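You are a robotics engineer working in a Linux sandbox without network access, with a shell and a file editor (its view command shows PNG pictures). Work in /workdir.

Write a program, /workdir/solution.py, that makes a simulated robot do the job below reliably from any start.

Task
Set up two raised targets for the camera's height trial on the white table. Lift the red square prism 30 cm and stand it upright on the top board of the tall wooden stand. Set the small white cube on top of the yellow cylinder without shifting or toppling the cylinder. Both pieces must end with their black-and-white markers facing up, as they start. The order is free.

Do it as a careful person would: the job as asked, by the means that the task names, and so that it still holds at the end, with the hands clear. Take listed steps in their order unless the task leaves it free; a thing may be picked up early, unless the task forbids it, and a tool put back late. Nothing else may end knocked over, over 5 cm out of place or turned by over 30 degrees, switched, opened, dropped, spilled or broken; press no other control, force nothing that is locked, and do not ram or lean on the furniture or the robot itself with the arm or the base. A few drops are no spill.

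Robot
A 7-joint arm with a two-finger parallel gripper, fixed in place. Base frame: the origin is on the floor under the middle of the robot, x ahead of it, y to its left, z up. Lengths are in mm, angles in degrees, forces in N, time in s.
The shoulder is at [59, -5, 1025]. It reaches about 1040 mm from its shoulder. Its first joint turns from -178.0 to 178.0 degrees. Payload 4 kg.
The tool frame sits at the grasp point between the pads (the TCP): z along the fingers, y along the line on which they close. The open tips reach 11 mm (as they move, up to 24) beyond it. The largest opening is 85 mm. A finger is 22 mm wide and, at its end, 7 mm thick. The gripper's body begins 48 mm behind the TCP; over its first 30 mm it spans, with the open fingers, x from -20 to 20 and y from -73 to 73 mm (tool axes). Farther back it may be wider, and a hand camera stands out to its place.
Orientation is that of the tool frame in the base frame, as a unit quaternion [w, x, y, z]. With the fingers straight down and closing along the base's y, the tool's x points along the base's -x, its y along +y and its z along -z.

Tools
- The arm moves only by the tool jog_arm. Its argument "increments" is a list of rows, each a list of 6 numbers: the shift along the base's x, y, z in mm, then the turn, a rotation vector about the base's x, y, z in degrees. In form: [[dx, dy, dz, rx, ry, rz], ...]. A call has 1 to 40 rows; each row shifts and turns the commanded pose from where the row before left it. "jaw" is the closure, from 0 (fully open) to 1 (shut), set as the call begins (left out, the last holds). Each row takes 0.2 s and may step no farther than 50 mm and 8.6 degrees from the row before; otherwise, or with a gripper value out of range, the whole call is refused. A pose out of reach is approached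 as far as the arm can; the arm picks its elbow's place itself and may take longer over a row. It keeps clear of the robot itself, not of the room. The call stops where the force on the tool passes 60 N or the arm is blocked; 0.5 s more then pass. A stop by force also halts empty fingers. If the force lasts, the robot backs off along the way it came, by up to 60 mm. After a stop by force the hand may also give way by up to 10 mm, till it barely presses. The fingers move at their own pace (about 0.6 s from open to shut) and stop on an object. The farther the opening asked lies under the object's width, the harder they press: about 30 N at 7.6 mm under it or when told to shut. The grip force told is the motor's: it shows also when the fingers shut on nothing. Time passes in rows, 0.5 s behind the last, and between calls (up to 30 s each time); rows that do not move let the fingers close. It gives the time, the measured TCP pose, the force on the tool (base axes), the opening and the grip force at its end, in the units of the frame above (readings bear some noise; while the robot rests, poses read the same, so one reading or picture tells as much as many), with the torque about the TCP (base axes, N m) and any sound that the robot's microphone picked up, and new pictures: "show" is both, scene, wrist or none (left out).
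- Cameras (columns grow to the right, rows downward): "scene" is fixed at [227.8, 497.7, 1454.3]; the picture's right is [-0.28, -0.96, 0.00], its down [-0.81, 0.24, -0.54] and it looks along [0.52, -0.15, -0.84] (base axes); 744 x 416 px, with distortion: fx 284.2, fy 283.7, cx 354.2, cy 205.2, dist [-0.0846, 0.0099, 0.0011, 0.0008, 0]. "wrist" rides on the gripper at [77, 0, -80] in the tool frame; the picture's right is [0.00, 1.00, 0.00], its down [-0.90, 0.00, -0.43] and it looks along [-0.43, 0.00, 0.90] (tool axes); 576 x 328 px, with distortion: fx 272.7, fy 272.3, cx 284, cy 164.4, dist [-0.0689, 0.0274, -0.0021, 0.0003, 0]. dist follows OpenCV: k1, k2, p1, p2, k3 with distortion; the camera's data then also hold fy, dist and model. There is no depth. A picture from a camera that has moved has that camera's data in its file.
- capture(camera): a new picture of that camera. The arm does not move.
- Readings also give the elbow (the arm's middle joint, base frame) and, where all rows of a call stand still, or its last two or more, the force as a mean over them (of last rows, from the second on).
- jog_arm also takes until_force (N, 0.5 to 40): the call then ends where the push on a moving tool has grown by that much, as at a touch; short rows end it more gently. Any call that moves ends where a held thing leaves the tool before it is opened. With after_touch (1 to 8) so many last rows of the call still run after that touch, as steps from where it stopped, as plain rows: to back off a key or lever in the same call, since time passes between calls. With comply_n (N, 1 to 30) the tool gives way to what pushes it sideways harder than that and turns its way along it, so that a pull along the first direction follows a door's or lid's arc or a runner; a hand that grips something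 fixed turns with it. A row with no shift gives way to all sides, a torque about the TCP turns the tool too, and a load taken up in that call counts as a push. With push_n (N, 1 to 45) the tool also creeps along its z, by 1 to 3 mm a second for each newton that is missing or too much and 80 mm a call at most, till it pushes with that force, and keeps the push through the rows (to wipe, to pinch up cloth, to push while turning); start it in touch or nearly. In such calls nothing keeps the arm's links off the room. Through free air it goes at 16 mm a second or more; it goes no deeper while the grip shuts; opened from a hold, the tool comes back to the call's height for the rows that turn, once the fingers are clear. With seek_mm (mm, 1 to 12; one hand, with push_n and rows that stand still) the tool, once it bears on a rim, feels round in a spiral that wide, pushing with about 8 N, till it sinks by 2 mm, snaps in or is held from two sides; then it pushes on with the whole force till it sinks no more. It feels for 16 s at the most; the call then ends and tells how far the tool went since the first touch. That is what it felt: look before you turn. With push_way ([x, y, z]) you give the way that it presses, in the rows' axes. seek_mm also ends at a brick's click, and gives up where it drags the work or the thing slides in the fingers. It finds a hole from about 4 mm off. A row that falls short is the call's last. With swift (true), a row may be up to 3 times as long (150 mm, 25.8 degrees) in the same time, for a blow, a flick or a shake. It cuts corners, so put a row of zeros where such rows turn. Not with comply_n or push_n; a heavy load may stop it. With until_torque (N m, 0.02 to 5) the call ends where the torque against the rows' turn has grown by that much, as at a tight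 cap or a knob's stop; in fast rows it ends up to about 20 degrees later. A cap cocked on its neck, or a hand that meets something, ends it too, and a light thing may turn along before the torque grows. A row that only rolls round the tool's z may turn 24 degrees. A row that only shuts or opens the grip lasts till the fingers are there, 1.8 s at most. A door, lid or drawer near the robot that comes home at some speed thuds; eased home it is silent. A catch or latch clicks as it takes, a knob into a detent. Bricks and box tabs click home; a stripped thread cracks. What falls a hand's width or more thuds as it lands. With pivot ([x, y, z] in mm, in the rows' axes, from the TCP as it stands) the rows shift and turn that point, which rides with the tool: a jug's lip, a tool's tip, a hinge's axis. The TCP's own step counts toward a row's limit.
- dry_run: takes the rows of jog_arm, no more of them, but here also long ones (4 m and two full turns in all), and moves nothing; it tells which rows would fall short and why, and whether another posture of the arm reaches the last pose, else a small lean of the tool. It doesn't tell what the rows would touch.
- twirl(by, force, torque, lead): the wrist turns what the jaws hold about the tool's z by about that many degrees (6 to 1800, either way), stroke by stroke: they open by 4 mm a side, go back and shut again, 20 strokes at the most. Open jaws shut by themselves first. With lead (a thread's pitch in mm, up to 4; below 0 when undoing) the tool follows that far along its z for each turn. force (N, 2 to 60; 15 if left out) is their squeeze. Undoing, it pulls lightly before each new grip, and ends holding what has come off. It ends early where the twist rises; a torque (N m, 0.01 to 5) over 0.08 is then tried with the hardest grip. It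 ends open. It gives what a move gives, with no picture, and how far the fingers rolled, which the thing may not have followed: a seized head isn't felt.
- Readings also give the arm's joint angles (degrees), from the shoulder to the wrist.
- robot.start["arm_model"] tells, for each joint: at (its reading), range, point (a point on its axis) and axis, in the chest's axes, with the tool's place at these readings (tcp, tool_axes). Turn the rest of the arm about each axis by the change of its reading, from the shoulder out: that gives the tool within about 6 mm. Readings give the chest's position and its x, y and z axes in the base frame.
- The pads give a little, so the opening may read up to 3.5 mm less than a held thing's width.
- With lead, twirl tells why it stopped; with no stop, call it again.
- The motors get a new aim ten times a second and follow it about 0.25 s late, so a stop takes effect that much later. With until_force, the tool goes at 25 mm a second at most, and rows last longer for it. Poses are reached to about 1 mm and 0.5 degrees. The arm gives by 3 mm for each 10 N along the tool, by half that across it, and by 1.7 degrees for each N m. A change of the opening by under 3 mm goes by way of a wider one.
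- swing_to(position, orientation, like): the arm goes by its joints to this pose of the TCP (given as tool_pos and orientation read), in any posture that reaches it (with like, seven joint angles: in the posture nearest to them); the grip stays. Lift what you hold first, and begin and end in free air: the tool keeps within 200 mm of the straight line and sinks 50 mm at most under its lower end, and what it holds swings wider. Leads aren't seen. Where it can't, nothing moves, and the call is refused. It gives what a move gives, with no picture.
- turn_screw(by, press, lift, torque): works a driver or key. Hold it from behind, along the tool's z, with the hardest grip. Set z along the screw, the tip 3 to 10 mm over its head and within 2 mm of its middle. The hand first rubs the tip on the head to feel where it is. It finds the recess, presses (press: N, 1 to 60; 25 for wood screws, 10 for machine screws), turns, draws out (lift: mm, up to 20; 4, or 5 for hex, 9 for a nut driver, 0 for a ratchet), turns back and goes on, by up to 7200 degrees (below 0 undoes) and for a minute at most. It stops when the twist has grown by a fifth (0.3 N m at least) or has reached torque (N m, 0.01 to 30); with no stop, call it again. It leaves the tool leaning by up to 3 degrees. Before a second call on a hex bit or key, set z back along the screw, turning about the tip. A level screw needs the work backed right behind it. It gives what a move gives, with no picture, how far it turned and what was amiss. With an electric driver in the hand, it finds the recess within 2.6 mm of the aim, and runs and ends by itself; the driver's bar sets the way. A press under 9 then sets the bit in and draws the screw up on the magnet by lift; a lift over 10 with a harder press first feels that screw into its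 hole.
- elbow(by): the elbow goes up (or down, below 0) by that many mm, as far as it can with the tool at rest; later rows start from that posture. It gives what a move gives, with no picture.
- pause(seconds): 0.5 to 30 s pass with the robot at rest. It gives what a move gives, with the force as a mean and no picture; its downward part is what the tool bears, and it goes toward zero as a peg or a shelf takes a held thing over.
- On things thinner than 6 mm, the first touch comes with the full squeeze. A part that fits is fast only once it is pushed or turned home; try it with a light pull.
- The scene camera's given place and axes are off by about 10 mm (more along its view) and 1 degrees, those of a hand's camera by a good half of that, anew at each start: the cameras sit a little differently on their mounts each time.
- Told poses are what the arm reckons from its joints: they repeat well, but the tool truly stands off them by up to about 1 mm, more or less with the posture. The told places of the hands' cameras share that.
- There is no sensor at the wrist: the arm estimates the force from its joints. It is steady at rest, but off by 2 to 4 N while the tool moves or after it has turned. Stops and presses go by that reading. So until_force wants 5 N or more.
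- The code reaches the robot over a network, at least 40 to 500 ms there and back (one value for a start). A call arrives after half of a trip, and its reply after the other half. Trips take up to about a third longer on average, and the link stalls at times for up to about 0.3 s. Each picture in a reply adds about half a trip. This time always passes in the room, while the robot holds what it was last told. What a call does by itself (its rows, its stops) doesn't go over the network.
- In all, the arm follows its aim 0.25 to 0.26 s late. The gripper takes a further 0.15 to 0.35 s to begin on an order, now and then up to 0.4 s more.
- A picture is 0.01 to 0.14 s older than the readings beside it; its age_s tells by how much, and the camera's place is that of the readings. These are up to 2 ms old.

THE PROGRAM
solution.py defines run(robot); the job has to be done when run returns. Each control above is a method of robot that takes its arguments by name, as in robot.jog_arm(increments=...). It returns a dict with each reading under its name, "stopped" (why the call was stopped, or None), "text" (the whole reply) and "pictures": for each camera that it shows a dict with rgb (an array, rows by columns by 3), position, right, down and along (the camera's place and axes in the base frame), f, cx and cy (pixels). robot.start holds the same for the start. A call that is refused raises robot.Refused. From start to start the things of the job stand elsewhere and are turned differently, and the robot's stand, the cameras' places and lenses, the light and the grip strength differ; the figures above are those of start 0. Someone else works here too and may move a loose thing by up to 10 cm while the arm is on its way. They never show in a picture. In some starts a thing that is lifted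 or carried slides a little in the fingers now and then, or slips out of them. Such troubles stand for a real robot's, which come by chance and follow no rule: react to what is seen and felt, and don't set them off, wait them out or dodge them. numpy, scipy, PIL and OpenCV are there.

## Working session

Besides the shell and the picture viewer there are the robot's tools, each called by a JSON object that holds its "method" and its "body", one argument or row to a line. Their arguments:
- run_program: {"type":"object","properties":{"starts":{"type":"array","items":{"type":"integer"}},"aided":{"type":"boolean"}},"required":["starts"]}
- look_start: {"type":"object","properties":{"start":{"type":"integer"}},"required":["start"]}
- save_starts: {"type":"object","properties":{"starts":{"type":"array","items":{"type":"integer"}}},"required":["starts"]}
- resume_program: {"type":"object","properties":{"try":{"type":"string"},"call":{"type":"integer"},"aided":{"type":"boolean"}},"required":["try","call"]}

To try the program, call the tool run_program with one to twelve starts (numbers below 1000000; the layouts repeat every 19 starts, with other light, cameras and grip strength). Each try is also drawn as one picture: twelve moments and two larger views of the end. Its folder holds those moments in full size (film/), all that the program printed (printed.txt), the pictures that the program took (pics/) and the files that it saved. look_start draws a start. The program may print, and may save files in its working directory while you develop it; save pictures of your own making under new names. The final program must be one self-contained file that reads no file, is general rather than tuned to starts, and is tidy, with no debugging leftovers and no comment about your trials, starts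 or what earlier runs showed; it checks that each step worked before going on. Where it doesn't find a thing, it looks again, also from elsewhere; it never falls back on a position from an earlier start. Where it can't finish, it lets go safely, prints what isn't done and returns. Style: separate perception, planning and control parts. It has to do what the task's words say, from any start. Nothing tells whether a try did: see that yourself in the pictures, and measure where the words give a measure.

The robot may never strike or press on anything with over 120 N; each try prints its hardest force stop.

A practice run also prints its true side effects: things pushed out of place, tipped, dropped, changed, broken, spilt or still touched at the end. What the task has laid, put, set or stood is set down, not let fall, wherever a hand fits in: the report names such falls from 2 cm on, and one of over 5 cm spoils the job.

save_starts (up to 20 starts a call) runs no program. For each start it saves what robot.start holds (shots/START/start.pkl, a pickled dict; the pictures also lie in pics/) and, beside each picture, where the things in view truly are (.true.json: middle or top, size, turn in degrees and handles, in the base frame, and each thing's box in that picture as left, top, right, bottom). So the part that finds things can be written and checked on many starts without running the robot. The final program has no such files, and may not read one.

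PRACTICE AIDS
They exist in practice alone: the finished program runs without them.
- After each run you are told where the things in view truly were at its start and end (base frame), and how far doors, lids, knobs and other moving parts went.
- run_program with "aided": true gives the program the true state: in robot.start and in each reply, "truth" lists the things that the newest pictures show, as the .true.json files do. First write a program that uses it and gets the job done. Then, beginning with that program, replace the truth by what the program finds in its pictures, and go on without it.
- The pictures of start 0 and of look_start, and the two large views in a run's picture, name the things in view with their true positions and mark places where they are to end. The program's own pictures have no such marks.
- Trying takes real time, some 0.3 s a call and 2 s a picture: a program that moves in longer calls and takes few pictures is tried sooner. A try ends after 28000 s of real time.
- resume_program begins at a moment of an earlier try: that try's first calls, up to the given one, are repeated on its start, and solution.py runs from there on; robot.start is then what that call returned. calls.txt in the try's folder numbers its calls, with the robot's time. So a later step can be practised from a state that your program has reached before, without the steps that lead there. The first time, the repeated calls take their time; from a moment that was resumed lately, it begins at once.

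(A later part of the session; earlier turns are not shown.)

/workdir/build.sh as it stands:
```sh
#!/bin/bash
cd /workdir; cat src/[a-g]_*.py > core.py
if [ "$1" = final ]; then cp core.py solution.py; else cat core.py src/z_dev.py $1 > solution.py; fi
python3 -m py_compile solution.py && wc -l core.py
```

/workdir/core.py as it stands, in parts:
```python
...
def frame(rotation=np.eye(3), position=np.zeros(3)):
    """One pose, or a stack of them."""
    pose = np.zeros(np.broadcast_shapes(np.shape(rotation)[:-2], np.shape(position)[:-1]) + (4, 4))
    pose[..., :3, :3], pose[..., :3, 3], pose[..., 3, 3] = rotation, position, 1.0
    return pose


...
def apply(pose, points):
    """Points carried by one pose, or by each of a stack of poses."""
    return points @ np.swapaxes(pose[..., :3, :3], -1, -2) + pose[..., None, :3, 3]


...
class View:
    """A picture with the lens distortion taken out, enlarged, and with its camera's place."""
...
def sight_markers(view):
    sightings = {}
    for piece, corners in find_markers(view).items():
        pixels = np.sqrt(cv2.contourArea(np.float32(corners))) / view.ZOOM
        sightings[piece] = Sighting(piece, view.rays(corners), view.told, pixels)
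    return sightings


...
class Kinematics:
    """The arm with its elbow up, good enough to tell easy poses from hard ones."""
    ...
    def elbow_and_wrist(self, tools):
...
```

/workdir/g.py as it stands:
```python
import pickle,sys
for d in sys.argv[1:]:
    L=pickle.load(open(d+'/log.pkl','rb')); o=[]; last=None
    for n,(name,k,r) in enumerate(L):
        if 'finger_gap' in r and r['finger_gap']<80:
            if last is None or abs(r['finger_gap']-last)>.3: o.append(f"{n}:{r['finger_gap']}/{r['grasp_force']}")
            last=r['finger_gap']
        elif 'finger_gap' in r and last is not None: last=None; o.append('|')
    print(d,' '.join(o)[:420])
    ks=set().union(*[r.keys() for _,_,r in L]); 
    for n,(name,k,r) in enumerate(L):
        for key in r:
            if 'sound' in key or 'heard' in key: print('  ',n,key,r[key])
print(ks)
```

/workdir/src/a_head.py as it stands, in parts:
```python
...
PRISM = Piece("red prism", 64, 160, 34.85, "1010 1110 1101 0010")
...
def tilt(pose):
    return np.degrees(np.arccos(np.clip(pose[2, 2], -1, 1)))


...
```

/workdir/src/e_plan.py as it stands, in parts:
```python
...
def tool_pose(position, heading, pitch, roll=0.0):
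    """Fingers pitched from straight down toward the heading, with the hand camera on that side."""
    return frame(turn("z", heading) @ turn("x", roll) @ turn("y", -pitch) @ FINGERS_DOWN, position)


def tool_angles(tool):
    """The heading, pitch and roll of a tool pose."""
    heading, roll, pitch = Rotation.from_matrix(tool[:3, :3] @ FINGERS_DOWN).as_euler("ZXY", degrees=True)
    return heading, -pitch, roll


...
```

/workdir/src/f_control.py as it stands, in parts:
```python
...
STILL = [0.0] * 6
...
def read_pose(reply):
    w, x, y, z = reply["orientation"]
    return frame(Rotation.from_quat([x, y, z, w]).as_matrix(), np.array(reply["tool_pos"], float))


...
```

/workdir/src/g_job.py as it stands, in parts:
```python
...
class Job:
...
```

```bash
cd /workdir && ls runs runs/004_start2 && python3 g.py runs/004_start* && grep -n -i "setback" -B3 -A2 runs/004_start0/printed.txt | cut -c1-260 | head -120
```

```text
runs:
002_start0
003_start0
004_start0
004_start1
004_start2
004_start4

runs/004_start2:
calls.txt
film
film.png
log.pkl
pics
printed.txt
solution.py
runs/004_start0 23:60.1/26.6 24:59.1/27.4 26:0.0/24.3 | 36:58.8/29.1 41:0.0/24.1 | 65:64.7/28.5 68:58.4/27.0 | 308:58.4/30.2 309:58.0/29.6 | 329:58.4/28.8 332:58.0/27.6 334:57.6/26.5 |
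   26 heard thud
   41 heard thud
   309 heard crack
runs/004_start1 20:59.6/31.8 | 40:58.4/32.8 41:58.0/32.8 | 61:57.6/34.8 62:57.2/34.1 |
runs/004_start2 22:58.3/35.2 23:56.4/34.9 25:55.9/34.2 27:54.3/35.9 |
   22 heard crack
runs/004_start4 23:56.8/27.7 |
   23 heard crack
{'mean force', 'grasp_force', 'joint angles', 'wrist_force', 'heard', 'ft_torque', 'every row is in reach', 'finger_gap', 'taken', 'truth', 'pictures', 'elbow', 'stopped', 'stopped in row 11', 'text', 'tool_pos', 'chest position', 'arm_model', 'orientation', 'clock', 'chest axes', "joints allow a turn about the tool's z of"}
18-      TRUTH red square prism [336. 435. 917.] 34.0 0
19-26 43.2 advance/place [537.2, 175.1, 1231.2] [60. 45.  0.] [119. -16. 105.  83. -20.  64.  55.] 0.0 [-0.2, 0.1, -1.2] stopped in row 31: the held thing left the tool; the commanded pose is now the measured one 
20-      TRUTH red square prism [542. 182. 880.] -30.0 0
21:Setback: the red prism left the fingers.
22-27 44.8 run/recover [537.1, 174.8, 1230.9] [60. 45.  0.] [118. -16. 105.  83. -20.  64.  55.] 85.2 [-0.5, -0.2, -1.8]  
23-29 47.1 inspect/look_at [459.7, 151.8, 1048.4] [20. 32.  0.] [104.  29. 117. 120. -53.  55.  55.] 85.2 [1.4, 0.6, -1.9]  
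--
34-40    look {'r': ([542.0, 182.5, 881.8], 0, 113), 'w': ([363.3, 693.6, 832.1], 0, 15), 'y': ([476.0, 639.0, 898.1], 0, 25)} tab 802.1 [-3.5 -6.3  1.7] [639.4 351.9]
35-41 66.2 place/set_down [590.1, 291.2, 1265.0] [50. 40. -0.] [ 59.  26.  74.  61. -58.  84.  51.] 0.0 [0.5, -0.2, -0.6] stopped in row 8: the held thing left the tool; the commanded pose is now the measured one 
36-      TRUTH red square prism [471. 160. 832.] -42.0 90
37:Setback: the red prism left the fingers.
38-42 67.8 run/recover [590.2, 290.1, 1266.3] [50. 40. -0.] [ 59.  26.  74.  61. -58.  84.  51.] 85.2 [0.2, 0.4, -0.3]  
39-44 70.0 inspect/look_at [524.3, 261.3, 1049.0] [29. 32. -0.] [ 89.  30.  88. 104. -54.  52.  47.] 85.2 [0.5, -0.5, -0.1]  
--
57-      TRUTH red square prism [474. 159. 871.] -42.0 90
58-68 112.2 advance/place [337.4, 444.0, 927.5] [-32.  74.   0.] [118.  98. 104.  72. -30.  84. -77.] 58.4 [-1.2, 0.2, 23.2]  
59-      TRUTH red square prism [345. 439. 880.] 57.0 0
60:Setback: the arm fell short of its aim.
61-70 113.3 put_aside/place [337.9, 444.0, 914.1] [-33.  72.   0.] [118.  98. 103.  72. -31.  84. -78.] 58.4 [1.5, 1.2, 26.1]  
62-71 114.2 place/set_down [337.5, 444.0, 912.0] [-32.  72.   0.] [118.  98. 103.  72. -31.  83. -78.] 58.4 [1.1, 0.3, 28.3]  
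63-72    look {'r': ([473.3, 158.8, 827.8], 88, 102)} tab 802.1 [-3.5 -6.3  1.7] [638.6 347.8]
64-73 119.1 place/set_down [398.8, 400.6, 934.5] [-32. 105.   1.] [115. 114.  99.  75. -10.  75. -94.] 58.4 [-2.5, -0.3, -1.5] stopped in row 21: the arm was blocked (hand on something outside); the commanded pose is now the measured one 
65-      TRUTH red square prism [414. 391. 910.] 57.0 16
66:Setback: the arm stopped: stopped in row 21: the arm was blocked (hand on something outside); the commanded pose is now the measured one.
67-74 120.3 run/recover [398.1, 401.4, 934.6] [-32. 105.   1.] [115. 114.  99.  75. -10.  75. -94.] 85.2 [-3.0, -0.6, -1.1]  
68-      TRUTH red square prism [440. 385. 881.] 61.0 2
--
77-86    look {'r': ([451.7, 387.6, 877.6], 10, 58)} tab 802.1 [-3.5 -6.3  1.7] [638.6 347.8]
78-88 143.6 advance/pick [371.9, 423.3, 973.4] [-27.  49.   6.] [ 100.   42.   36.   87.   29.   64. -116.] 85.2 [0.4, 0.8, -2.8]  
79-89    look {'r': ([446.4, 381.1, 875.5], 5, 60)} tab 802.1 [-3.5 -6.3  1.7] [638.6 347.8]
80:Setback: the red prism keeps changing place.
81-91 147.8 inspect/look_at [358.7, 295.2, 1072.4] [45. 42.  0.] [106. -18.  47. 127.  44.  30. -42.] 85.2 [0.3, 0.6, -4.6]  
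82-92    look {'r': ([436.7, 387.1, 882.2], 0, 36), 'w': ([363.0, 694.3, 832.2], 0, 21)} tab 802.2 [-3.4 -6.3  1.8] [638.6 347.8]
--
88-101    look {'r': ([452.2, 388.3, 878.0], 11, 58)} tab 802.2 [-3.4 -6.3  1.8] [638.6 347.8]
89-103 160.3 advance/pick [374.8, 414.5, 980.5] [-27.  48.   7.] [ 100.   40.   36.   89.   31.   62. -116.] 85.2 [0.6, 0.1, -1.6]  
90-104    look {'r': ([446.9, 380.5, 875.6], 6, 59)} tab 802.2 [-3.4 -6.3  1.8] [638.6 347.8]
91:Setback: the red prism keeps changing place.
92-106 164.4 inspect/look_at [358.4, 296.1, 1072.6] [45. 42.  0.] [103. -17.  45. 126.  41.  29. -40.] 85.2 [-0.6, 0.4, -4.0]  
93-107    look {'r': ([436.7, 387.1, 882.2], 0, 36), 'w': ([363.1, 694.1, 832.2], 0, 21)} tab 802.2 [-3.4 -6.4  1.8] [638.6 347.8]
--
99-116    look {'r': ([450.5, 388.3, 877.8], 10, 58)} tab 802.2 [-3.4 -6.4  1.8] [638.6 347.8]
100-118 175.1 advance/pick [375.1, 414.8, 981.8] [-28.  48.   6.] [  98.   39.   33.   88.   31.   64. -117.] 85.2 [1.5, -0.2, -2.1]  
101-119    look {'r': ([447.2, 379.6, 875.1], 7, 59)} tab 802.2 [-3.4 -6.4  1.8] [638.6 347.8]
102:Setback: the red prism keeps changing place.
103-121 179.0 inspect/look_at [360.0, 294.7, 1072.5] [45. 42. -0.] [109. -18.  49. 126.  45.  31. -44.] 85.2 [0.0, -0.2, -3.9]  
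104-122    look {'r': ([436.8, 387.4, 882.3], 0, 36), 'w': ([363.2, 694.3, 832.3], 0, 21)} tab 802.3 [-3.4 -6.4  1.8] [638.6 347.8]
--
110-131    look {'r': ([451.9, 387.9, 877.8], 11, 58)} tab 802.3 [-3.4 -6.4  1.8] [638.6 347.8]
111-133 190.6 advance/pick [375.0, 414.4, 981.1] [-27.  49.   7.] [  99.   40.   34.   89.   32.   64. -118.] 85.2 [0.7, 0.9, -1.7]  
112-134    look {'r': ([446.7, 380.6, 875.3], 6, 58)} tab 802.3 [-3.4 -6.4  1.8] [638.6 347.8]
113:Setback: the red prism keeps changing place.
114-136 194.4 inspect/look_at [359.0, 296.6, 1072.3] [45. 42. -0.] [107. -18.  48. 126.  44.  30. -44.] 85.2 [0.1, 0.2, -3.5]  
115-137    look {'r': ([436.8, 387.2, 882.3], 0, 36), 'w': ([363.3, 694.0, 832.3], 0, 21)} tab 802.3 [-3.5 -6.4  1.8] [638.6 347.8]
--
121-146    look {'r': ([451.1, 388.6, 877.6], 10, 59)} tab 802.3 [-3.5 -6.4  1.8] [638.6 347.8]
122-148 205.7 advance/pick [374.8, 415.5, 982.0] [-27.  48.   7.] [ 101.   40.   37.   89.   29.   63. -115.] 85.2 [-1.0, 0.8, -1.9]  
123-149    look {'r': ([446.9, 380.8, 875.1], 6, 58)} tab 802.3 [-3.5 -6.4  1.8] [638.6 347.8]
124:Setback: the red prism keeps changing place.
125-151 209.9 inspect/look_at [359.4, 296.4, 1072.0] [45. 42. -0.] [105. -17.  46. 127.  43.  29. -42.] 85.2 [0.7, -0.2, -3.0]  
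126-152    look {'r': ([436.9, 387.0, 882.3], 0, 36), 'w': ([363.4, 693.5, 832.3], 0, 21)} tab 802.3 [-3.5 -6.4  1.8] [638.6 347.8]
--
132-161    look {'r': ([449.8, 388.8, 877.6], 9, 58)} tab 802.3 [-3.5 -6.4  1.8] [638.6 347.8]
133-163 221.1 advance/pick [371.9, 423.2, 973.3] [-28.  47.   6.] [  97.   40.   31.   86.   31.   65. -117.] 85.2 [2.0, 0.6, -0.8]  
134-164    look {'r': ([446.5, 380.4, 875.4], 6, 61)} tab 802.3 [-3.5 -6.4  1.8] [638.6 347.8]
135:Setback: the red prism keeps changing place.
136-166 224.9 inspect/look_at [358.8, 295.7, 1072.5] [45. 42.  0.] [107. -18.  48. 127.  44.  30. -43.] 85.2 [-0.3, 0.0, -3.4]  
137-167    look {'r': ([436.6, 387.0, 882.3], 0, 36), 'w': ([363.0, 693.4, 832.3], 0, 21)} tab 802.3 [-3.5 -6.5  1.8] [638.6 347.8]
--
143-176    look {'r': ([436.7, 386.8, 882.3], 0, 58)} tab 802.3 [-3.5 -6.5  1.8] [638.6 347.8]
144-178 235.7 advance/pick [394.3, 409.6, 1010.9] [-29.  40.   0.] [  90.   37.   32.   79.   22.   72. -100.] 85.2 [0.5, 0.9, -3.4]  
145-179    look {'r': ([453.0, 391.9, 879.0], 12, 56)} tab 802.3 [-3.5 -6.5  1.8] [638.6 347.8]
146:Setback: the red prism keeps changing place.
147-181 238.9 inspect/look_at [366.1, 306.4, 1075.3] [45. 42. -0.] [107. -16.  50. 125.  40.  28. -38.] 85.2 [-0.1, 1.2, -3.7]  
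148-182    look {'r': ([436.9, 387.1, 882.3], 0, 36), 'w': ([363.3, 693.5, 832.3], 0, 21)} tab 802.3 [-3.5 -6.5  1.8] [638.6 347.8]
--
154-191    look {'r': ([450.8, 386.7, 877.4], 9, 58)} tab 802.3 [-3.5 -6.5  1.8] [638.6 347.8]
155-193 249.9 advance/pick [372.2, 421.9, 972.5] [-28.  48.   5.] [ 101.   42.   38.   86.   27.   64. -114.] 85.2 [-0.2, 0.8, -2.3]  
156-194    look {'r': ([447.0, 380.8, 875.4], 6, 60)} tab 802.3 [-3.5 -6.5  1.8] [638.6 347.8]
157:Setback: the red prism keeps changing place.
158-196 254.0 inspect/look_at [360.1, 295.3, 1072.8] [45. 42.  0.] [105. -18.  47. 126.  41.  30. -39.] 85.2 [0.3, 1.7, -4.0]  
159-197    look {'r': ([436.7, 387.3, 882.4], 0, 36), 'w': ([363.3, 693.6, 832.4], 0, 21)} tab 802.4 [-3.6 -6.5  1.8] [638.6 347.8]
--
165-206    look {'r': ([450.8, 389.2, 878.2], 10, 58)} tab 802.4 [-3.6 -6.5  1.8] [638.6 347.8]
166-208 265.1 advance/pick [373.8, 415.4, 983.3] [-28.  47.   7.] [  97.   38.   31.   88.   33.   64. -118.] 85.2 [-0.7, -0.3, -2.6]  
167-209    look {'r': ([446.6, 379.5, 875.3], 7, 58)} tab 802.4 [-3.6 -6.5  1.8] [638.6 347.8]
168:Setback: the red prism keeps changing place.
169-211 268.9 inspect/look_at [359.4, 293.5, 1072.0] [44. 42.  0.] [106. -18.  47. 127.  44.  30. -43.] 85.2 [1.2, 1.0, -2.0]  
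170-212    look {'r': ([436.9, 387.4, 882.4], 0, 36), 'w': ([363.4, 694.1, 832.4], 0, 21)} tab 802.4 [-3.6 -6.5  1.8] [638.6 347.8]
--
176-221    look {'r': ([453.0, 393.0, 878.8], 13, 56)} tab 802.4 [-3.6 -6.5  1.8] [638.6 347.8]
177-223 281.3 advance/pick [372.8, 413.2, 982.5] [-27.  48.  10.] [ 102.   38.   37.   92.   32.   59. -120.] 85.2 [0.3, 0.8, -3.1]  
178-224    look {'r': ([445.4, 378.9, 875.8], 6, 58)} tab 802.4 [-3.6 -6.5  1.8] [638.6 347.8]
179:Setback: the red prism keeps changing place.
180-226 285.3 inspect/look_at [357.5, 293.6, 1071.3] [44. 42.  0.] [106. -18.  47. 127.  45.  30. -44.] 85.2 [-0.5, 1.0, -3.1]  
181-227    look {'r': ([436.7, 386.8, 882.4], 0, 36), 'w': ([363.2, 693.3, 832.4], 0, 21)} tab 802.4 [-3.6 -6.5  1.8] [638.6 347.8]
--
187-236    look {'r': ([452.8, 389.5, 878.7], 11, 58)} tab 802.4 [-3.6 -6.5  1.8] [638.6 347.8]
188-238 296.9 advance/pick [374.2, 413.5, 981.6] [-27.  49.   8.] [ 101.   39.   36.   90.   32.   62. -118.] 85.2 [-0.1, 0.5, -3.3]  
189-239    look {'r': ([446.7, 379.9, 875.2], 6, 58)} tab 802.4 [-3.6 -6.5  1.8] [638.6 347.8]
190:Setback: the red prism keeps changing place.
191-241 301.0 inspect/look_at [358.3, 295.4, 1071.9] [45. 42. -0.] [105. -18.  46. 127.  43.  29. -42.] 85.2 [1.2, 0.5, -2.5]  
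192-242    look {'r': ([436.4, 387.0, 882.4], 0, 36), 'w': ([363.0, 693.6, 832.4], 0, 21)} tab 802.4 [-3.6 -6.5  1.8] [638.6 347.8]
--
198-251    look {'r': ([443.7, 371.7, 878.2], 11, 58)} tab 802.4 [-3.6 -6.5  1.8] [638.6 347.8]
199-253 311.3 advance/pick [380.3, 423.6, 981.1] [-30.  49.  -7.] [  92.   47.   30.   72.   27.   80. -103.] 85.2 [-0.5, -0.4, -0.9]  
200-254    look {'r': ([447.5, 382.1, 875.9], 6, 58)} tab 802.4 [-3.6 -6.5  1.8] [638.6 347.8]
201:Setback: the red prism keeps changing place.
202-256 315.2 inspect/look_at [359.6, 297.5, 1072.8] [45. 42.  0.] [106. -18.  47. 126.  44.  30. -43.] 85.2 [1.3, 0.0, -3.1]  
203-257    look {'r': ([436.7, 387.4, 882.4], 0, 36), 'w': ([363.1, 694.1, 832.4], 0, 21)} tab 802.4 [-3.6 -6.5  1.8] [638.6 347.8]
--
209-266    look {'r': ([436.9, 386.8, 882.4], 0, 58)} tab 802.4 [-3.6 -6.5  1.8] [638.6 347.8]
210-268 325.9 advance/pick [394.6, 410.7, 1010.2] [-29.  40.  -0.] [  90.   37.   32.   78.   23.   72. -100.] 85.2 [1.0, 1.3, -1.9]  
211-269    look {'r': ([453.1, 393.3, 879.6], 13, 56)} tab 802.4 [-3.6 -6.5  1.8] [638.6 347.8]
212:Setback: the red prism keeps changing place.
213-271 329.0 inspect/look_at [366.4, 306.1, 1077.4] [45. 42.  0.] [107. -16.  50. 124.  40.  29. -38.] 85.2 [0.1, -0.1, -2.3]  
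214-272    look {'r': ([436.7, 387.2, 882.4], 0, 36), 'w': ([363.3, 693.6, 832.4], 0, 21)} tab 802.4 [-3.6 -6.5  1.8] [638.6 347.8]
--
220-281    look {'r': ([450.6, 389.0, 878.0], 10, 58)} tab 802.4 [-3.6 -6.5  1.8] [638.6 347.8]
221-283 340.3 advance/pick [375.7, 414.7, 982.9] [-27.  47.   7.] [ 101.   40.   37.   89.   28.   62. -114.] 85.2 [-0.1, -0.3, -1.9]  
```

```bash
cd /workdir && cat shots/0/pics/*scene.true.json | head -c 2500; python3 - <<'E'
import pickle
L=pickle.load(open('runs/004_start2/log.pkl','rb'))
for n,(name,k,r) in enumerate(L):
    if k.get('jaw')==1.0: print(n,r['text']); break
print(L[0][2]['arm_model'])
E
```

```text
{"time_s": 0.0, "things": [{"name": "red square prism", "centre": [337.0, 433.0, 880.0], "size": [64.0, 64.0, 160.0], "yaw": 34.0, "tilt": 0, "foot_top_z": [800.0, 960.0], "box": [347, 289, 399, 352]}, {"name": "top of the tall wooden stand", "top": [641.0, 349.0, 1100.0], "size": [130.0, 130.0], "yaw": -45.0}, {"name": "white marker cube", "centre": [364.0, 694.0, 830.0], "size": [60.0, 60.0, 60.0], "yaw": 30.0, "tilt": 0, "foot_top_z": [800.0, 860.0], "box": [219, 326, 269, 375]}, {"name": "yellow cylinder", "centre": [477.0, 639.0, 896.0], "size": [87.0, 81.0, 192.0], "yaw": 40.0, "tilt": 0, "foot_top_z": [800.0, 992.0], "box": [214, 243, 285, 315]}, {"name": "upper clamp knob", "centre": [802.0, -111.0, 1109.0], "handles": [[803.0, -106.0, 1109.0]], "moves": "turns", "axis": [0.24, 0.97, 0.0], "pivot": [795.0, -141.0, 1109.0], "now": 0.0, "shut_open": [0.0, 180.0], "box": [506, 38, 531, 60]}]}22 clock: 35.4
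tool_pos: [164.7, 380.7, 932.3]
orientation: [-0.339, -0.057, 0.939, -0.02]
wrist_force: [0.7, 3.4, 4.6]
mean force: [-0.36, 2.65, 2.45]
ft_torque: [-0.44, -0.15, 0.18]
finger_gap: 58.3
grasp_force: 35.2
joint angles: [72.2, 39.4, 31.1, 91.0, -40.1, 92.5, 158.0]
elbow: [147.9, 254.9, 1348.4]
joints allow a turn about the tool's z of: [350.0, -20.0]
chest position: [0.0, 0.0, 1024.7]
chest axes: [[1.0, 0.0, 0.0], [0.0, 1.0, 0.0], [0.0, 0.0, 1.0]]
heard: crack
{'at': [71.64, 34.26, 118.96, 92.9, -30.42, 103.24, -135.5], 'range': [[-175.0, 175.0], [-126.0, 126.0], [-175.0, 175.0], [2.0, 145.0], [-175.0, 175.0], [-117.0, 117.0], [-175.0, 175.0]], 'point': [[60.0, 0.0, -128.4], [65.1, -1.7, 0.0], [108.4, 108.7, 173.9], [150.1, 224.5, 344.6], [299.3, 85.9, 389.5], [373.0, 13.8, 413.9], [373.3, 13.8, 246.5]], 'axis': [[0.0, 0.0, 1.0], [-0.9491, 0.3149, 0.0], [-0.1773, -0.5343, -0.8265], [0.6873, 0.5339, -0.4925], [-0.6945, 0.6816, -0.2304], [0.7004, 0.7138, 0.0003], [-0.0012, 0.0007, 1.0]], 'slides': [False, False, False, False, False, False, False], 'tcp': [373.4, 13.7, 104.4], 'tool_axes': [[-1.0, -0.0008, -0.0012], [-0.0008, 1.0, -0.0007], [0.0012, -0.0007, -1.0]]}
```

```bash
cd /workdir && ls runs/004_start0/pics | head -30; python3 - <<'E'
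import pickle, cv2, numpy as np
L=pickle.load(open('runs/004_start0/log.pkl','rb'))
ims=[]
for n in (22,40,72,86,89,92):
    for m in range(n,n+3):
        if L[m][2].get('pictures'):
            p=L[m][2]['pictures'].get('wrist')
            if p is not None: ims.append(cv2.putText(np.ascontiguousarray(p['rgb'][...,::-1]),str(m),(10,25),0,0.8,(0,255,0),2)); break
cv2.imwrite('/tmp/a.png',np.vstack([np.hstack(ims[:3]),np.hstack(ims[3:6])]))
E
```

```text
000_scene.json
000_scene.png
000_wrist.json
000_wrist.png
001_scene.json
001_scene.png
006_wrist.json
006_wrist.png
010_wrist.json
010_wrist.png
013_wrist.json
013_wrist.png
017_wrist.json
017_wrist.png
020_wrist.json
020_wrist.png
024_wrist.json
024_wrist.png
027_wrist.json
027_wrist.png
036_wrist.json
036_wrist.png
040_wrist.json
040_wrist.png
043_wrist.json
043_wrist.png
049_wrist.json
049_wrist.png
055_wrist.json
055_wrist.png
```

View /tmp/a.png

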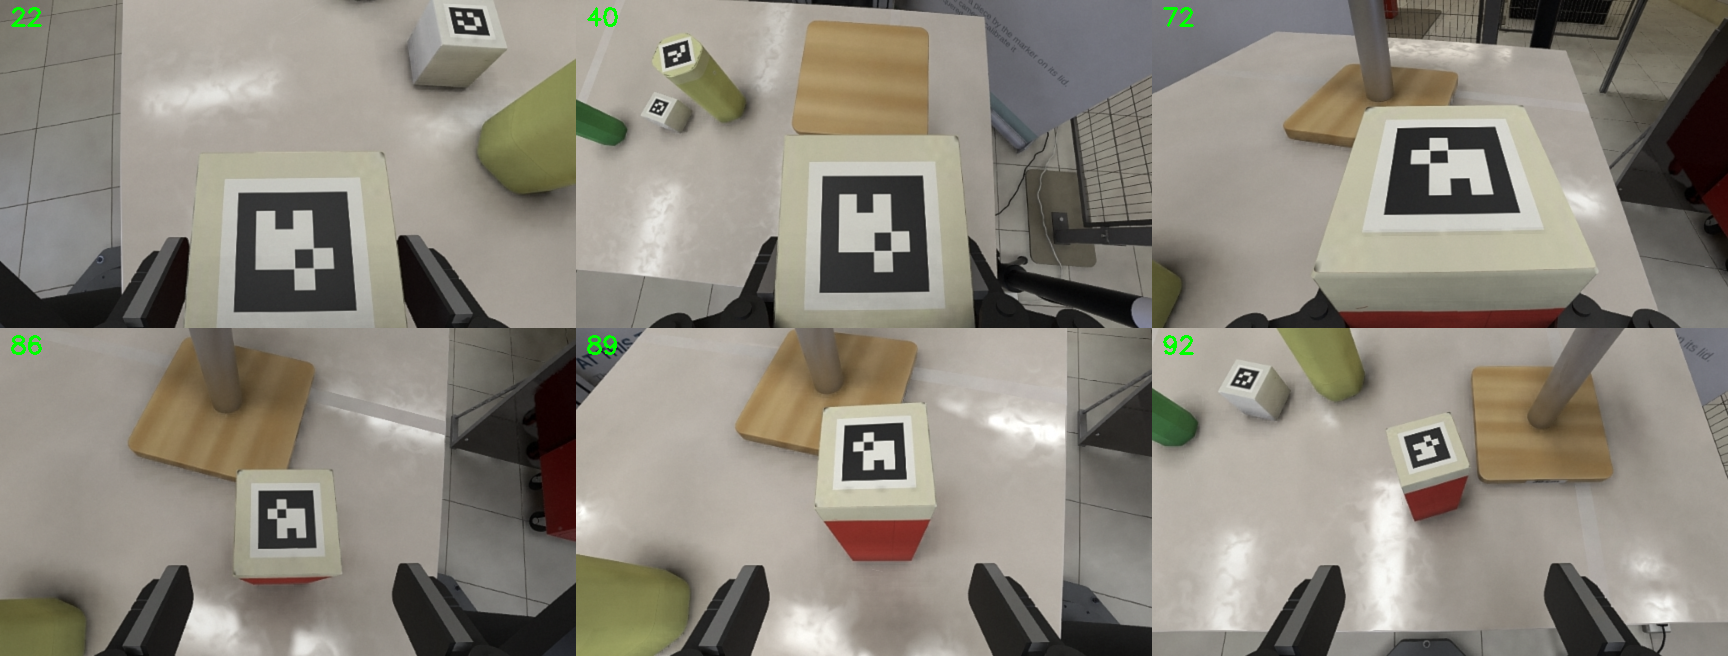

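```bash
cd /workdir && sed -n 18,26p runs/004_start2/calls.txt | cut -c1-200; cat > src/z_dev.py <<'E'


# ---------------- development wrapper
import pickle, time, traceback, builtins, sys
_run = run
_LOG = []
def say(*a): _LOG.append(' '.join(map(str, a)))
def print(*a): say('>>', *a); builtins.print(*[str(x)[:150] for x in a])
class _Spy:
    def __init__(self, robot):
        self._r = robot; self.start = robot.start; self.Refused = robot.Refused; self.log = [('start', {}, robot.start)]; self.last = {}
        self.n = 0
    def __getattr__(self, name):
        def call(**k):
            r = getattr(self._r, name)(**k); self.n += 1
            self.log.append((name, k, r))
            if name == 'dry_run':
                if 'fall short' in r['text']: say(self.n, '  dry:', r['text'][:200].replace('\n', ' '))
                return r
            f = sys._getframe(1); names = []
            while f:
                if isinstance(f.f_locals.get('self'), Job): names.append(f.f_code.co_name)
                f = f.f_back
            if 'tool_pos' in r and name != 'capture':
                say(self.n, r['clock'], '' if name == 'jog_arm' else name, '/'.join(names[:2][::-1]), np.round(r['tool_pos'], 1), np.round(tool_angles(read_pose(r))), np.round(r['joint angles']).astype(int), r['finger_gap'], r['grasp_force'], r['wrist_force'], (r['stopped'] or '')[:70], r.get('heard', ''))
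            if r.get('heard'): builtins.print('HEARD', self.n, r['heard'])
            for t in r.get('truth', []):
                c = np.array(t.get('centre', t.get('top'))); key = t['name']
                if key in self.last and (np.linalg.norm(c - self.last[key]) > 1.8): say('      TRUTH', key, c, t.get('yaw'), t.get('tilt'))
                if key not in self.last or np.linalg.norm(c - self.last[key]) > 1.8: self.last[key] = c
            return r
        return call
def run(robot):
    np.set_printoptions(suppress=True, precision=1, linewidth=200)
    spy = _Spy(robot)
    _look = Job.look
    def look(self):
        s = _look(self); w = self.world
        say(spy.n, '   look', {p.name[0]: (w.poses[p][:3, 3].round(1).tolist(), round(float(tilt(w.poses[p]))), round(float(x.pixels))) for p, x in s.items() if p in w.poses}, 'tab', w.table and round(w.table, 1), None if w.stand is None else w.stand[:2, 3])
        return s
    Job.look = look
    try:
        if 'DEV' in globals(): DEV(spy)
        else: _run(spy)
    except Exception: print(traceback.format_exc()[-140:]); say(traceback.format_exc()); print('CRASH')
    finally:
        Job.look = _look
        print('cpu', round(time.process_time())); pickle.dump(spy.log, open('log.pkl', 'wb')); open('log.txt', 'w').write('\n'.join(_LOG) + '\n')
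E
cat > d1.py <<'E'
def DEV(robot):
    def aspect():
        v = View(robot.capture(camera='wrist')['pictures']['wrist']); s = sight_markers(v).get(PRISM)
        if not s: return None
        rays = s.rays @ s.told[:3, :3].T; p = rays[:, :2] / -rays[:, 2:]
        e = np.linalg.norm(p - np.roll(p, 1, 0), axis=1)
        return round((e[0] + e[2]) / (e[1] + e[3]), 3)
    print('open', aspect())
    for o in (70, 66, 63, 62, 61, 60, 59):
        r = robot.jog_arm(increments=[STILL], jaw=1 - o / 85)
        r2 = robot.jog_arm(increments=[STILL] * 3)
        print(o, r['finger_gap'], r['grasp_force'], r2['finger_gap'], r2['grasp_force'], aspect())
        if o < 65:
            r = robot.jog_arm(increments=[STILL], jaw=0.1); print('   open', r['finger_gap'], aspect())
E
./build.sh d1.py
```

```text
18 28.3 s jog_arm
19 28.6 s capture
20 32.8 s jog_arm
21 33.1 s capture
22 35.4 s jog_arm
23 37.6 s jog_arm
24 38.3 s dry_run
25 46.1 s jog_arm
26 46.4 s capture
1531 core.py
```

{"method": "resume_program", "body": {
  "try": "004_start2",
  "call": 21
}}

```text
start 2: the program ran to its end; ended at 70 s after 32 calls; force stops 0; side effects: none; picture: runs/005_start2/film.png
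truly, at the start (base frame, mm): red square prism middle [156.0, 379.0, 880.0], turned -173.0 degrees; top of the tall wooden stand top [540.0, 309.0, 1100.0], turned -45.0 degrees; white marker cube middle [40.0, 597.0, 830.0], turned 3.0 degrees; yellow cylinder middle [331.0, 615.0, 896.0], turned -130.0 degrees; upper clamp knob middle [696.0, -146.0, 1109.0], turned to 0.0 degrees (shut 0.0, open 180.0); tall wooden stand middle [540.0, 309.0, 950.0], turned -45.0 degrees
truly, at the end (base frame, mm): red square prism middle [153.0, 379.0, 880.0], turned -173.0 degrees; top of the tall wooden stand top [540.0, 309.0, 1100.0], turned -45.0 degrees; white marker cube middle [40.0, 597.0, 830.0], turned 3.0 degrees; yellow cylinder middle [331.0, 615.0, 896.0], turned -130.0 degrees; green octagonal prism middle [129.0, 719.0, 870.0], turned -45.0 degrees; tall wooden stand middle [540.0, 309.0, 950.0], turned -45.0 degrees
truly, parts that move: upper clamp knob turns from 0 (shut) to 180 (open) degrees: 0 at the start, 0 to 0 on the way, 0 at the end
open 1.0
70 69.9 0.2 69.9 0.0 0.999
66 78.8 3.5 66.4 1.4 0.996
63 65.9 11.6 65.9 11.6 0.986
   open 76.4 0.999
62 65.1 13.8 65.1 14.0 0.983
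   open 76.7 1.001
61 64.8 16.9 64.8 17.3 0.982
   open 76.4 1.001
60 64.8 18.4 64.8 18.4 0.981
   open 76.4 1.001
59 64.5 22.7 64.5 22.0 0.98
   open 76.7 1.0
cpu 5
```

```bash
cd /workdir && sed -n 39,72p runs/004_start0/printed.txt | cut -c1-220; python3 - <<'E'
import pickle, numpy as np
from core import *
np.set_printoptions(suppress=True,precision=1,linewidth=200)
L=pickle.load(open('runs/004_start0/log.pkl','rb'))
for n in range(62,74):
    name,k,r=L[n]
    if name=='jog_arm':
        inc=np.array(k['increments']); print(n,len(inc),inc.sum(0), r['elbow'], r['ft_torque'])
        if n==68: print(inc)
E
```

```text
44 70.0 inspect/look_at [524.3, 261.3, 1049.0] [29. 32. -0.] [ 89.  30.  88. 104. -54.  52.  47.] 85.2 [0.5, -0.5, -0.1]  
45    look {} tab 802.1 [-3.5 -6.3  1.7] [638.6 347.8]
47 72.6 inspect/look_at [574.6, 165.2, 1042.9] [79. 45.  0.] [ 22.  32.  44.  89. -66.  86. 116.] 85.2 [-0.6, -0.2, 0.9]  
48    look {} tab 802.1 [-3.5 -6.3  1.7] [638.6 347.8]
50 77.5 inspect/look_at [469.7, 351.1, 1042.1] [-21.  45.   0.] [103.  74. 116.  90. -54.  74. -24.] 85.2 [0.1, -0.3, 0.4]  
51    look {} tab 802.1 [-3.5 -6.3  1.7] [638.6 347.8]
53 81.9 find_fallen/look_at [405.2, 188.2, 1010.1] [-24.  30.   0.] [106.  61. 120. 115. -49.  71.  -2.] 85.2 [-0.1, -0.6, -0.5]  
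54    look {} tab 802.1 [-3.5 -6.3  1.7] [638.6 347.8]
56 84.5 find_fallen/look_at [432.8, 143.5, 1019.1] [21. 20.  0.] [ 97.  29. 108. 116. -44.  61.  48.] 85.2 [0.9, 1.4, 0.5]  
57    look {} tab 802.1 [-3.5 -6.3  1.7] [638.6 347.8]
59 87.0 find_fallen/look_at [441.9, 92.3, 1009.3] [66. 30. -0.] [ 49.  13.  70. 116. -47.  66. 109.] 85.2 [0.1, -0.4, -0.9]  
60    look {} tab 802.1 [-3.5 -6.3  1.7] [638.6 347.8]
62 97.2 advance/pick [455.8, 145.2, 909.0] [-133.  -16.    4.] [ 71.  60. 105. 121. -73.  86. -78.] 85.2 [-0.6, -0.9, 3.4]  
63    look {'r': ([471.0, 161.2, 824.4], 89, 43)} tab 802.1 [-3.5 -6.3  1.7] [638.6 347.8]
64 101.4 advance/pick [472.9, 158.5, 831.8] [-133.  -16.    4.] [ 68.  68.  95. 123. -85.  82. -76.] 85.2 [1.2, 0.0, 0.4]  
65 103.1 advance/pick [472.8, 158.4, 832.8] [-133.  -16.    4.] [ 68.  68.  95. 123. -85.  82. -76.] 64.7 [0.3, -0.3, 0.8]  
      TRUTH red square prism [473. 159. 832.] -42.0 90
66 104.5 advance/pick [473.2, 159.1, 872.5] [-132.  -16.    4.] [ 70.  64. 100. 120. -79.  84. -79.] 64.4 [0.2, -0.3, -3.1]  
      TRUTH red square prism [474. 159. 871.] -42.0 90
68 112.2 advance/place [337.4, 444.0, 927.5] [-32.  74.   0.] [118.  98. 104.  72. -30.  84. -77.] 58.4 [-1.2, 0.2, 23.2]  
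      TRUTH red square prism [345. 439. 880.] 57.0 0
Setback: the arm fell short of its aim.
70 113.3 put_aside/place [337.9, 444.0, 914.1] [-33.  72.   0.] [118.  98. 103.  72. -31.  84. -78.] 58.4 [1.5, 1.2, 26.1]  
71 114.2 place/set_down [337.5, 444.0, 912.0] [-32.  72.   0.] [118.  98. 103.  72. -31.  83. -78.] 58.4 [1.1, 0.3, 28.3]  
72    look {'r': ([473.3, 158.8, 827.8], 88, 102)} tab 802.1 [-3.5 -6.3  1.7] [638.6 347.8]
73 119.1 place/set_down [398.8, 400.6, 934.5] [-32. 105.   1.] [115. 114.  99.  75. -10.  75. -94.] 58.4 [-2.5, -0.3, -1.5] stopped in row 21: the arm was blocked (hand on something outside); the commanded pose is now th
      TRUTH red square prism [414. 391. 910.] 57.0 16
Setback: the arm stopped: stopped in row 21: the arm was blocked (hand on something outside); the commanded pose is now the measured one.
74 120.3 run/recover [398.1, 401.4, 934.6] [-32. 105.   1.] [115. 114.  99.  75. -10.  75. -94.] 85.2 [-3.0, -0.6, -1.1]  
      TRUTH red square prism [440. 385. 881.] 61.0 2
76 129.7 inspect/look_at [270.9, 388.7, 1049.8] [62. 32. -0.] [ 82.  -2.  20. 117.   1.  32.  -0.] 85.2 [1.8, 0.1, -3.2]  
      TRUTH red square prism [437. 386. 880.] 61.0 0
77    look {'r': ([437.3, 386.8, 882.1], 0, 45)} tab 802.1 [-3.5 -6.3  1.7] [638.6 347.8]
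79 134.6 advance/pick [395.0, 411.1, 1008.8] [-29.  40.   0.] [  90.   37.   32.   79.   22.   72. -100.] 85.2 [-0.4, -0.5, -3.0]  
62 28 [  13.1   54.4  -99.6   16.1   20.5 -197.3] [191.2, 344.1, 1229.8] [-0.26, 0.19, 0.04]
64 8 [ 17.4  14.  -76.2  -0.    0.1   0.2] [216.0, 359.0, 1179.1] [0.06, -0.03, -0.07]
65 1 [0. 0. 0. 0. 0. 0.] [217.1, 358.9, 1179.9] [0.17, -0.13, -0.17]
66 4 [ 0.4  0.8 40.  -0.2  0.   0.2] [205.0, 353.1, 1201.0] [0.29, -0.23, 0.0]
68 29 [-136.   284.2   39.6  -76.9   -6.8   96.7] [-122.0, 374.1, 960.1] [-0.17, -1.11, 0.27]
[[  0.    0.   22.2  -0.    0.    0. ]
 [  0.    0.   22.2   0.    0.    0. ]
 [  0.    0.   22.2   0.    0.    0. ]
 [  0.    0.    0.    0.    0.    0. ]
 [ -1.4  12.9  -0.2  -2.8   2.6   4.1]
 [ -1.8  12.9  -0.2  -3.    2.4   4.1]
 [ -2.2  12.9  -0.2  -3.2   2.1   4.1]
 [ -2.6  13.   -0.2  -3.3   1.9   4.1]
 [ -3.   13.   -0.2  -3.4   1.6   4.1]
 [ -3.4  13.   -0.2  -3.6   1.4   4.1]
 [ -3.8  12.9  -0.2  -3.7   1.1   4.1]
 [ -4.3  12.9  -0.2  -3.7   0.8   4.2]
 [ -4.7  12.9  -0.2  -3.8   0.5   4.2]
 [ -5.1  12.8  -0.2  -3.8   0.2   4.2]
 [ -5.5  12.7  -0.2  -3.8  -0.    4.2]
 [ -5.9  12.6  -0.2  -3.8  -0.3   4.2]
 [ -6.3  12.6  -0.2  -3.8  -0.6   4.2]
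 [ -6.8  12.4  -0.2  -3.7  -0.9   4.2]
 [ -7.2  12.3  -0.2  -3.6  -1.2   4.2]
 [ -7.6  12.2  -0.2  -3.5  -1.5   4.2]
 [ -8.   12.   -0.2  -3.4  -1.7   4.3]
 [ -8.4  11.9  -0.2  -3.3  -2.    4.3]
 [ -8.8  11.7  -0.2  -3.1  -2.2   4.3]
 [ -9.2  11.5  -0.2  -2.9  -2.4   4.3]
 [ -9.6  11.3  -0.2  -2.7  -2.7   4.3]
 [-10.   11.1  -0.2  -2.5  -2.9   4.3]
 [-10.4  10.8  -0.2  -2.3  -3.    4.3]
 [  0.    0.    0.    0.    0.    0. ]
 [  0.    0.  -21.9   0.   -0.   -0. ]]
70 1 [ -0.2  -0.7 -15.4   0.6   1.7  -0.1] [-122.0, 374.0, 961.0] [-0.18, -1.21, 0.22]
71 1 [-0.7 -0.7 -2.  -0.2  0.2 -0. ] [-123.0, 374.0, 960.1] [0.18, -1.02, 0.35]
73 25 [ 84.9 -64.1  26.2 -24.1 -37.4  -0.3] [-88.0, 352.0, 848.1] [0.22, -1.01, 0.43]
```

```bash
cd /workdir && cat > t7.py <<'E'
import pickle, numpy as np, glob
from core import *
np.set_printoptions(suppress=True,precision=0,linewidth=200)
for s in range(19):
    st=pickle.load(open(f'shots/{s}/start.pkl','rb'))
    k=Kinematics(st); e,w=k.elbow_and_wrist(read_pose(st)[None])
    print(s,np.array(st['joint angles']),np.array(st['tool_pos']),np.round(tool_angles(read_pose(st))),np.array(st['elbow']),e[0],k.shoulder)
def fk(m,q):
    T=np.eye(4); J=[]
    for p,a,q0,qi in zip(m['point'],m['axis'],m['at'],q):
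        p=np.array(p);a=np.array(a)/np.linalg.norm(a)
        J.append((apply(T,p[None])[0],T[:3,:3]@a))
        R=Rotation.from_rotvec(a*(qi-q0),degrees=True).as_matrix(); T=T@frame(R,p-R@p)
    tool=T@frame(np.array(m['tool_axes']).T,np.array(m['tcp']))
    return tool,np.array([np.r_[np.cross(a,tool[:3,3]-p)/1000,a] for p,a in J]).T
L=pickle.load(open('runs/004_start0/log.pkl','rb')); m=L[0][2]['arm_model']; prev=L[0][2]
for n,(name,k,r) in enumerate(L[:70]):
    if name=='jog_arm' and not r['stopped']:
        q=np.array(prev['joint angles']); 
        for row in k['increments']:
            for i in range(4):
                J=fk(m,q)[1]; q=q+np.degrees(np.linalg.pinv(J)@np.r_[np.array(row[:3])/1000,np.radians(row[3:])]/4)
        if len(k['increments'])>6: print(n,np.array(prev['joint angles']),np.array(r['joint angles']),q-r['joint angles'])
    if 'joint angles' in r: prev=r
E
python3 t7.py
```

```text
0 [ -11.    0.   -2.   91.    0.   89. -171.] [ 370.  -49. 1129.] [180.  -0.   0.] [  59.   -5. 1446.] [  60.    0. 1446.] [  60.    0. 1025.]
1 [-113.  -27.  -72.   90.  -26.   98. -141.] [ 374.   -6. 1129.] [180.  -0.   0.] [ 127.  184. 1397.] [  59.   -0. 1446.] [  60.   -0. 1025.]
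2 [  72.   34.  119.   93.  -30.  103. -136.] [ 373.   14. 1129.] [180.  -0.   0.] [ 150.  225. 1369.] [  59.   -0. 1446.] [  60.    0. 1025.]
3 [  -9.    0.    0.   91.    0.   89. -171.] [ 370.  -49. 1129.] [180.  -0.   0.] [  59.   -5. 1446.] [  60.    0. 1445.] [  60.    0. 1025.]
4 [  -7.    0.   -1.   91.    0.   89. -174.] [ 373.  -32. 1130.] [180.  -0.  -0.] [  59.   -5. 1446.] [  59.    0. 1446.] [  60.    0. 1025.]
5 [   1.   17.   17.   71.   -5.   92. -164.] [ 492.  -81. 1129.] [180.  -0.   0.] [ 188.   -4. 1426.] [ 183.  -23. 1426.] [  60.    0. 1025.]
6 [   6.   18.   28.   71.   -8.   93. -160.] [ 490.  -93. 1130.] [180.  -0.   0.] [ 193.    8. 1424.] [ 183.  -27. 1426.] [  60.    0. 1025.]
7 [   3.   18.   27.   71.   -8.   93. -157.] [ 484. -117. 1129.] [180.  -0.  -0.] [ 193.   -0. 1424.] [ 182.  -34. 1426.] [  60.    0. 1025.]
8 [  63.   32.  118.   93.  -29.  102. -128.] [ 371.  -42. 1129.] [180.  -0.   0.] [ 178.  198. 1377.] [  60.    0. 1446.] [  60.    0. 1025.]
9 [  -8.   -0.    2.   91.    0.   89. -170.] [ 369.  -54. 1130.] [180.  -0.   0.] [  59.   -5. 1446.] [  60.    0. 1446.] [  60.    0. 1025.]
10 [-45.  41. -74.  91.  40.  79. 146.] [498. -23. 983.] [180.   0.   0.] [ 244. -198. 1347.] [ 211.   -8. 1418.] [  60.   -0. 1025.]
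11 [-20.  25. -56.  70.  21.  95. 149.] [ 487.   96. 1129.] [180.   0.   0.] [ 222.  -69. 1407.] [ 181.   27. 1427.] [  60.    0. 1025.]
12 [  -7.    0.   -3.   91.   -0.   89. -175.] [ 373.  -23. 1129.] [-180.   -0.   -0.] [  59.   -5. 1446.] [  59.    0. 1445.] [  60.    0. 1025.]
13 [ -70.   29. -105.   90.   28.   97.  147.] [ 374.  -18. 1129.] [180.  -0.  -0.] [ 114. -191. 1396.] [  59.    0. 1446.] [  60.    0. 1025.]
14 [-111.  -35.  -65.   90.  -33.  104. -138.] [ 371.   36. 1129.] [-180.   -0.    0.] [ 140.  236. 1364.] [  59.   -0. 1446.] [  60.    0. 1025.]
15 [  71.   27.  114.   93.  -24.   98. -138.] [ 373.  -24. 1129.] [180.  -0.   0.] [ 136.  178. 1399.] [  60.   -0. 1446.] [  60.   -0. 1025.]
16 [   4.   18.   24.   71.   -7.   93. -162.] [ 492.  -85. 1129.] [-180.    0.   -0.] [ 191.    4. 1425.] [ 184.  -24. 1426.] [  60.    0. 1025.]
17 [-113.  -27.  -72.   90.  -26.   98. -142.] [ 373.   -4. 1129.] [-180.    0.    0.] [ 126.  185. 1397.] [  60.   -0. 1446.] [  60.    0. 1025.]
18 [104. -35.  66.  93.  32. 101. 144.] [ 371.  -37. 1129.] [180.  -0.   0.] [ 127. -224. 1375.] [  59.    0. 1446.] [  60.    0. 1025.]
2 [ -11.    0.   -2.   91.    0.   89. -171.] [-12.   1.  -3.  77.   0. 102.   0.] [-1. -0. -1.  0. -0. -0.  0.]
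4 [-12.   1.  -3.  77.   0. 102.   0.] [  1. -12. -22.  94.   3.  48. -10.] [-0. -0. -0. -0. -1.  1.  1.]
16 [71. -5. -4. 78. -6. 83. 13.] [ 59. -15.   2. 127.   0.  26.  -0.] [-2. -1. -2.  0. -1. -0.  2.]
19 [ 59. -15.   2. 127.   0.  26.  -0.] [166. -47. 110.  93.  -1.  57.  81.] [-107.   87.  -53.   -1.  -71.   44.   54.]
21 [166. -47. 110.  93.  -1.  57.  81.] [172. -52. 116.  99.   2.  45.  82.] [-0. -0. -1.  0.  1. -0. -0.]
34 [ 44.  24.  67. 113. -69.  70. 114.] [ 41.  34.  60. 117. -81.  67. 124.] [ 0.  0.  0.  0. -0.  0. -0.]
39 [ 44.  29.  63. 114. -75.  67. 116.] [ 83.   9.  90.  78. -42.  78.  55.] [ 3. -1.  2.  1.  1. -1. -1.]
44 [ 59.  26.  74.  61. -58.  84.  51.] [ 89.  30.  88. 104. -54.  52.  47.] [-0. -1. -0.  0.  1. -0. -0.]
47 [ 89.  30.  88. 104. -54.  52.  47.] [ 22.  32.  44.  89. -66.  86. 116.] [ 4.  3. 10.  1. -5.  6.  3.]
50 [ 22.  32.  44.  89. -66.  86. 116.] [103.  74. 116.  90. -54.  74. -24.] [  6.  -9. -11.   1.  16. -12. -11.]
56 [106.  61. 120. 115. -49.  71.  -2.] [ 97.  29. 108. 116. -44.  61.  48.] [-0.  0.  0.  0. -1. -0.  1.]
59 [ 97.  29. 108. 116. -44.  61.  48.] [ 49.  13.  70. 116. -47.  66. 109.] [ 2.  1.  4.  0. -2.  2.  2.]
62 [ 49.  13.  70. 116. -47.  66. 109.] [ 71.  60. 105. 121. -73.  86. -78.] [ 1. -4. -4. -2.  3. -5. -3.]
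64 [ 71.  60. 105. 121. -73.  86. -78.] [ 68.  68.  95. 123. -85.  82. -76.] [ 0.  0.  0. -0.  0.  1. -0.]
68 [ 70.  64. 100. 120. -79.  84. -79.] [118.  98. 104.  72. -30.  84. -77.] [ 0.  1.  0.  0. -2.  0.  0.]
```

```bash
cd /workdir && cat > d2.py <<'E'
def DEV(robot):
    def show(t, r): print(t, r['clock'], np.round(r['joint angles']), np.round(r['elbow']), r['tool_pos'], r['stopped'])
    show('start', robot.start)
    r = robot.elbow(by=300); show('elbow', r); print(r['text'][-150:].replace('\n', '|'))
    r = robot.elbow(by=300); show('elbow', r); print(r['text'][-150:].replace('\n', '|'))
    r = robot.jog_arm(increments=[[0, 0, 30, 0, 0, 0]] * 3); show('up', r)
    T = tool_pose(np.array([430., 0, 1250]), 0, 20)
    x, y, z, w = Rotation.from_matrix(T[:3, :3]).as_quat()
    r = robot.swing_to(position=[430., 0, 1250], orientation=[w, x, y, z], like=[0, 0, 0, 90, 0, 70, 0]); show('swing', r); print(r['text'][-150:].replace('\n', '|'))
E
./build.sh d2.py
```

```text
1531 core.py
```

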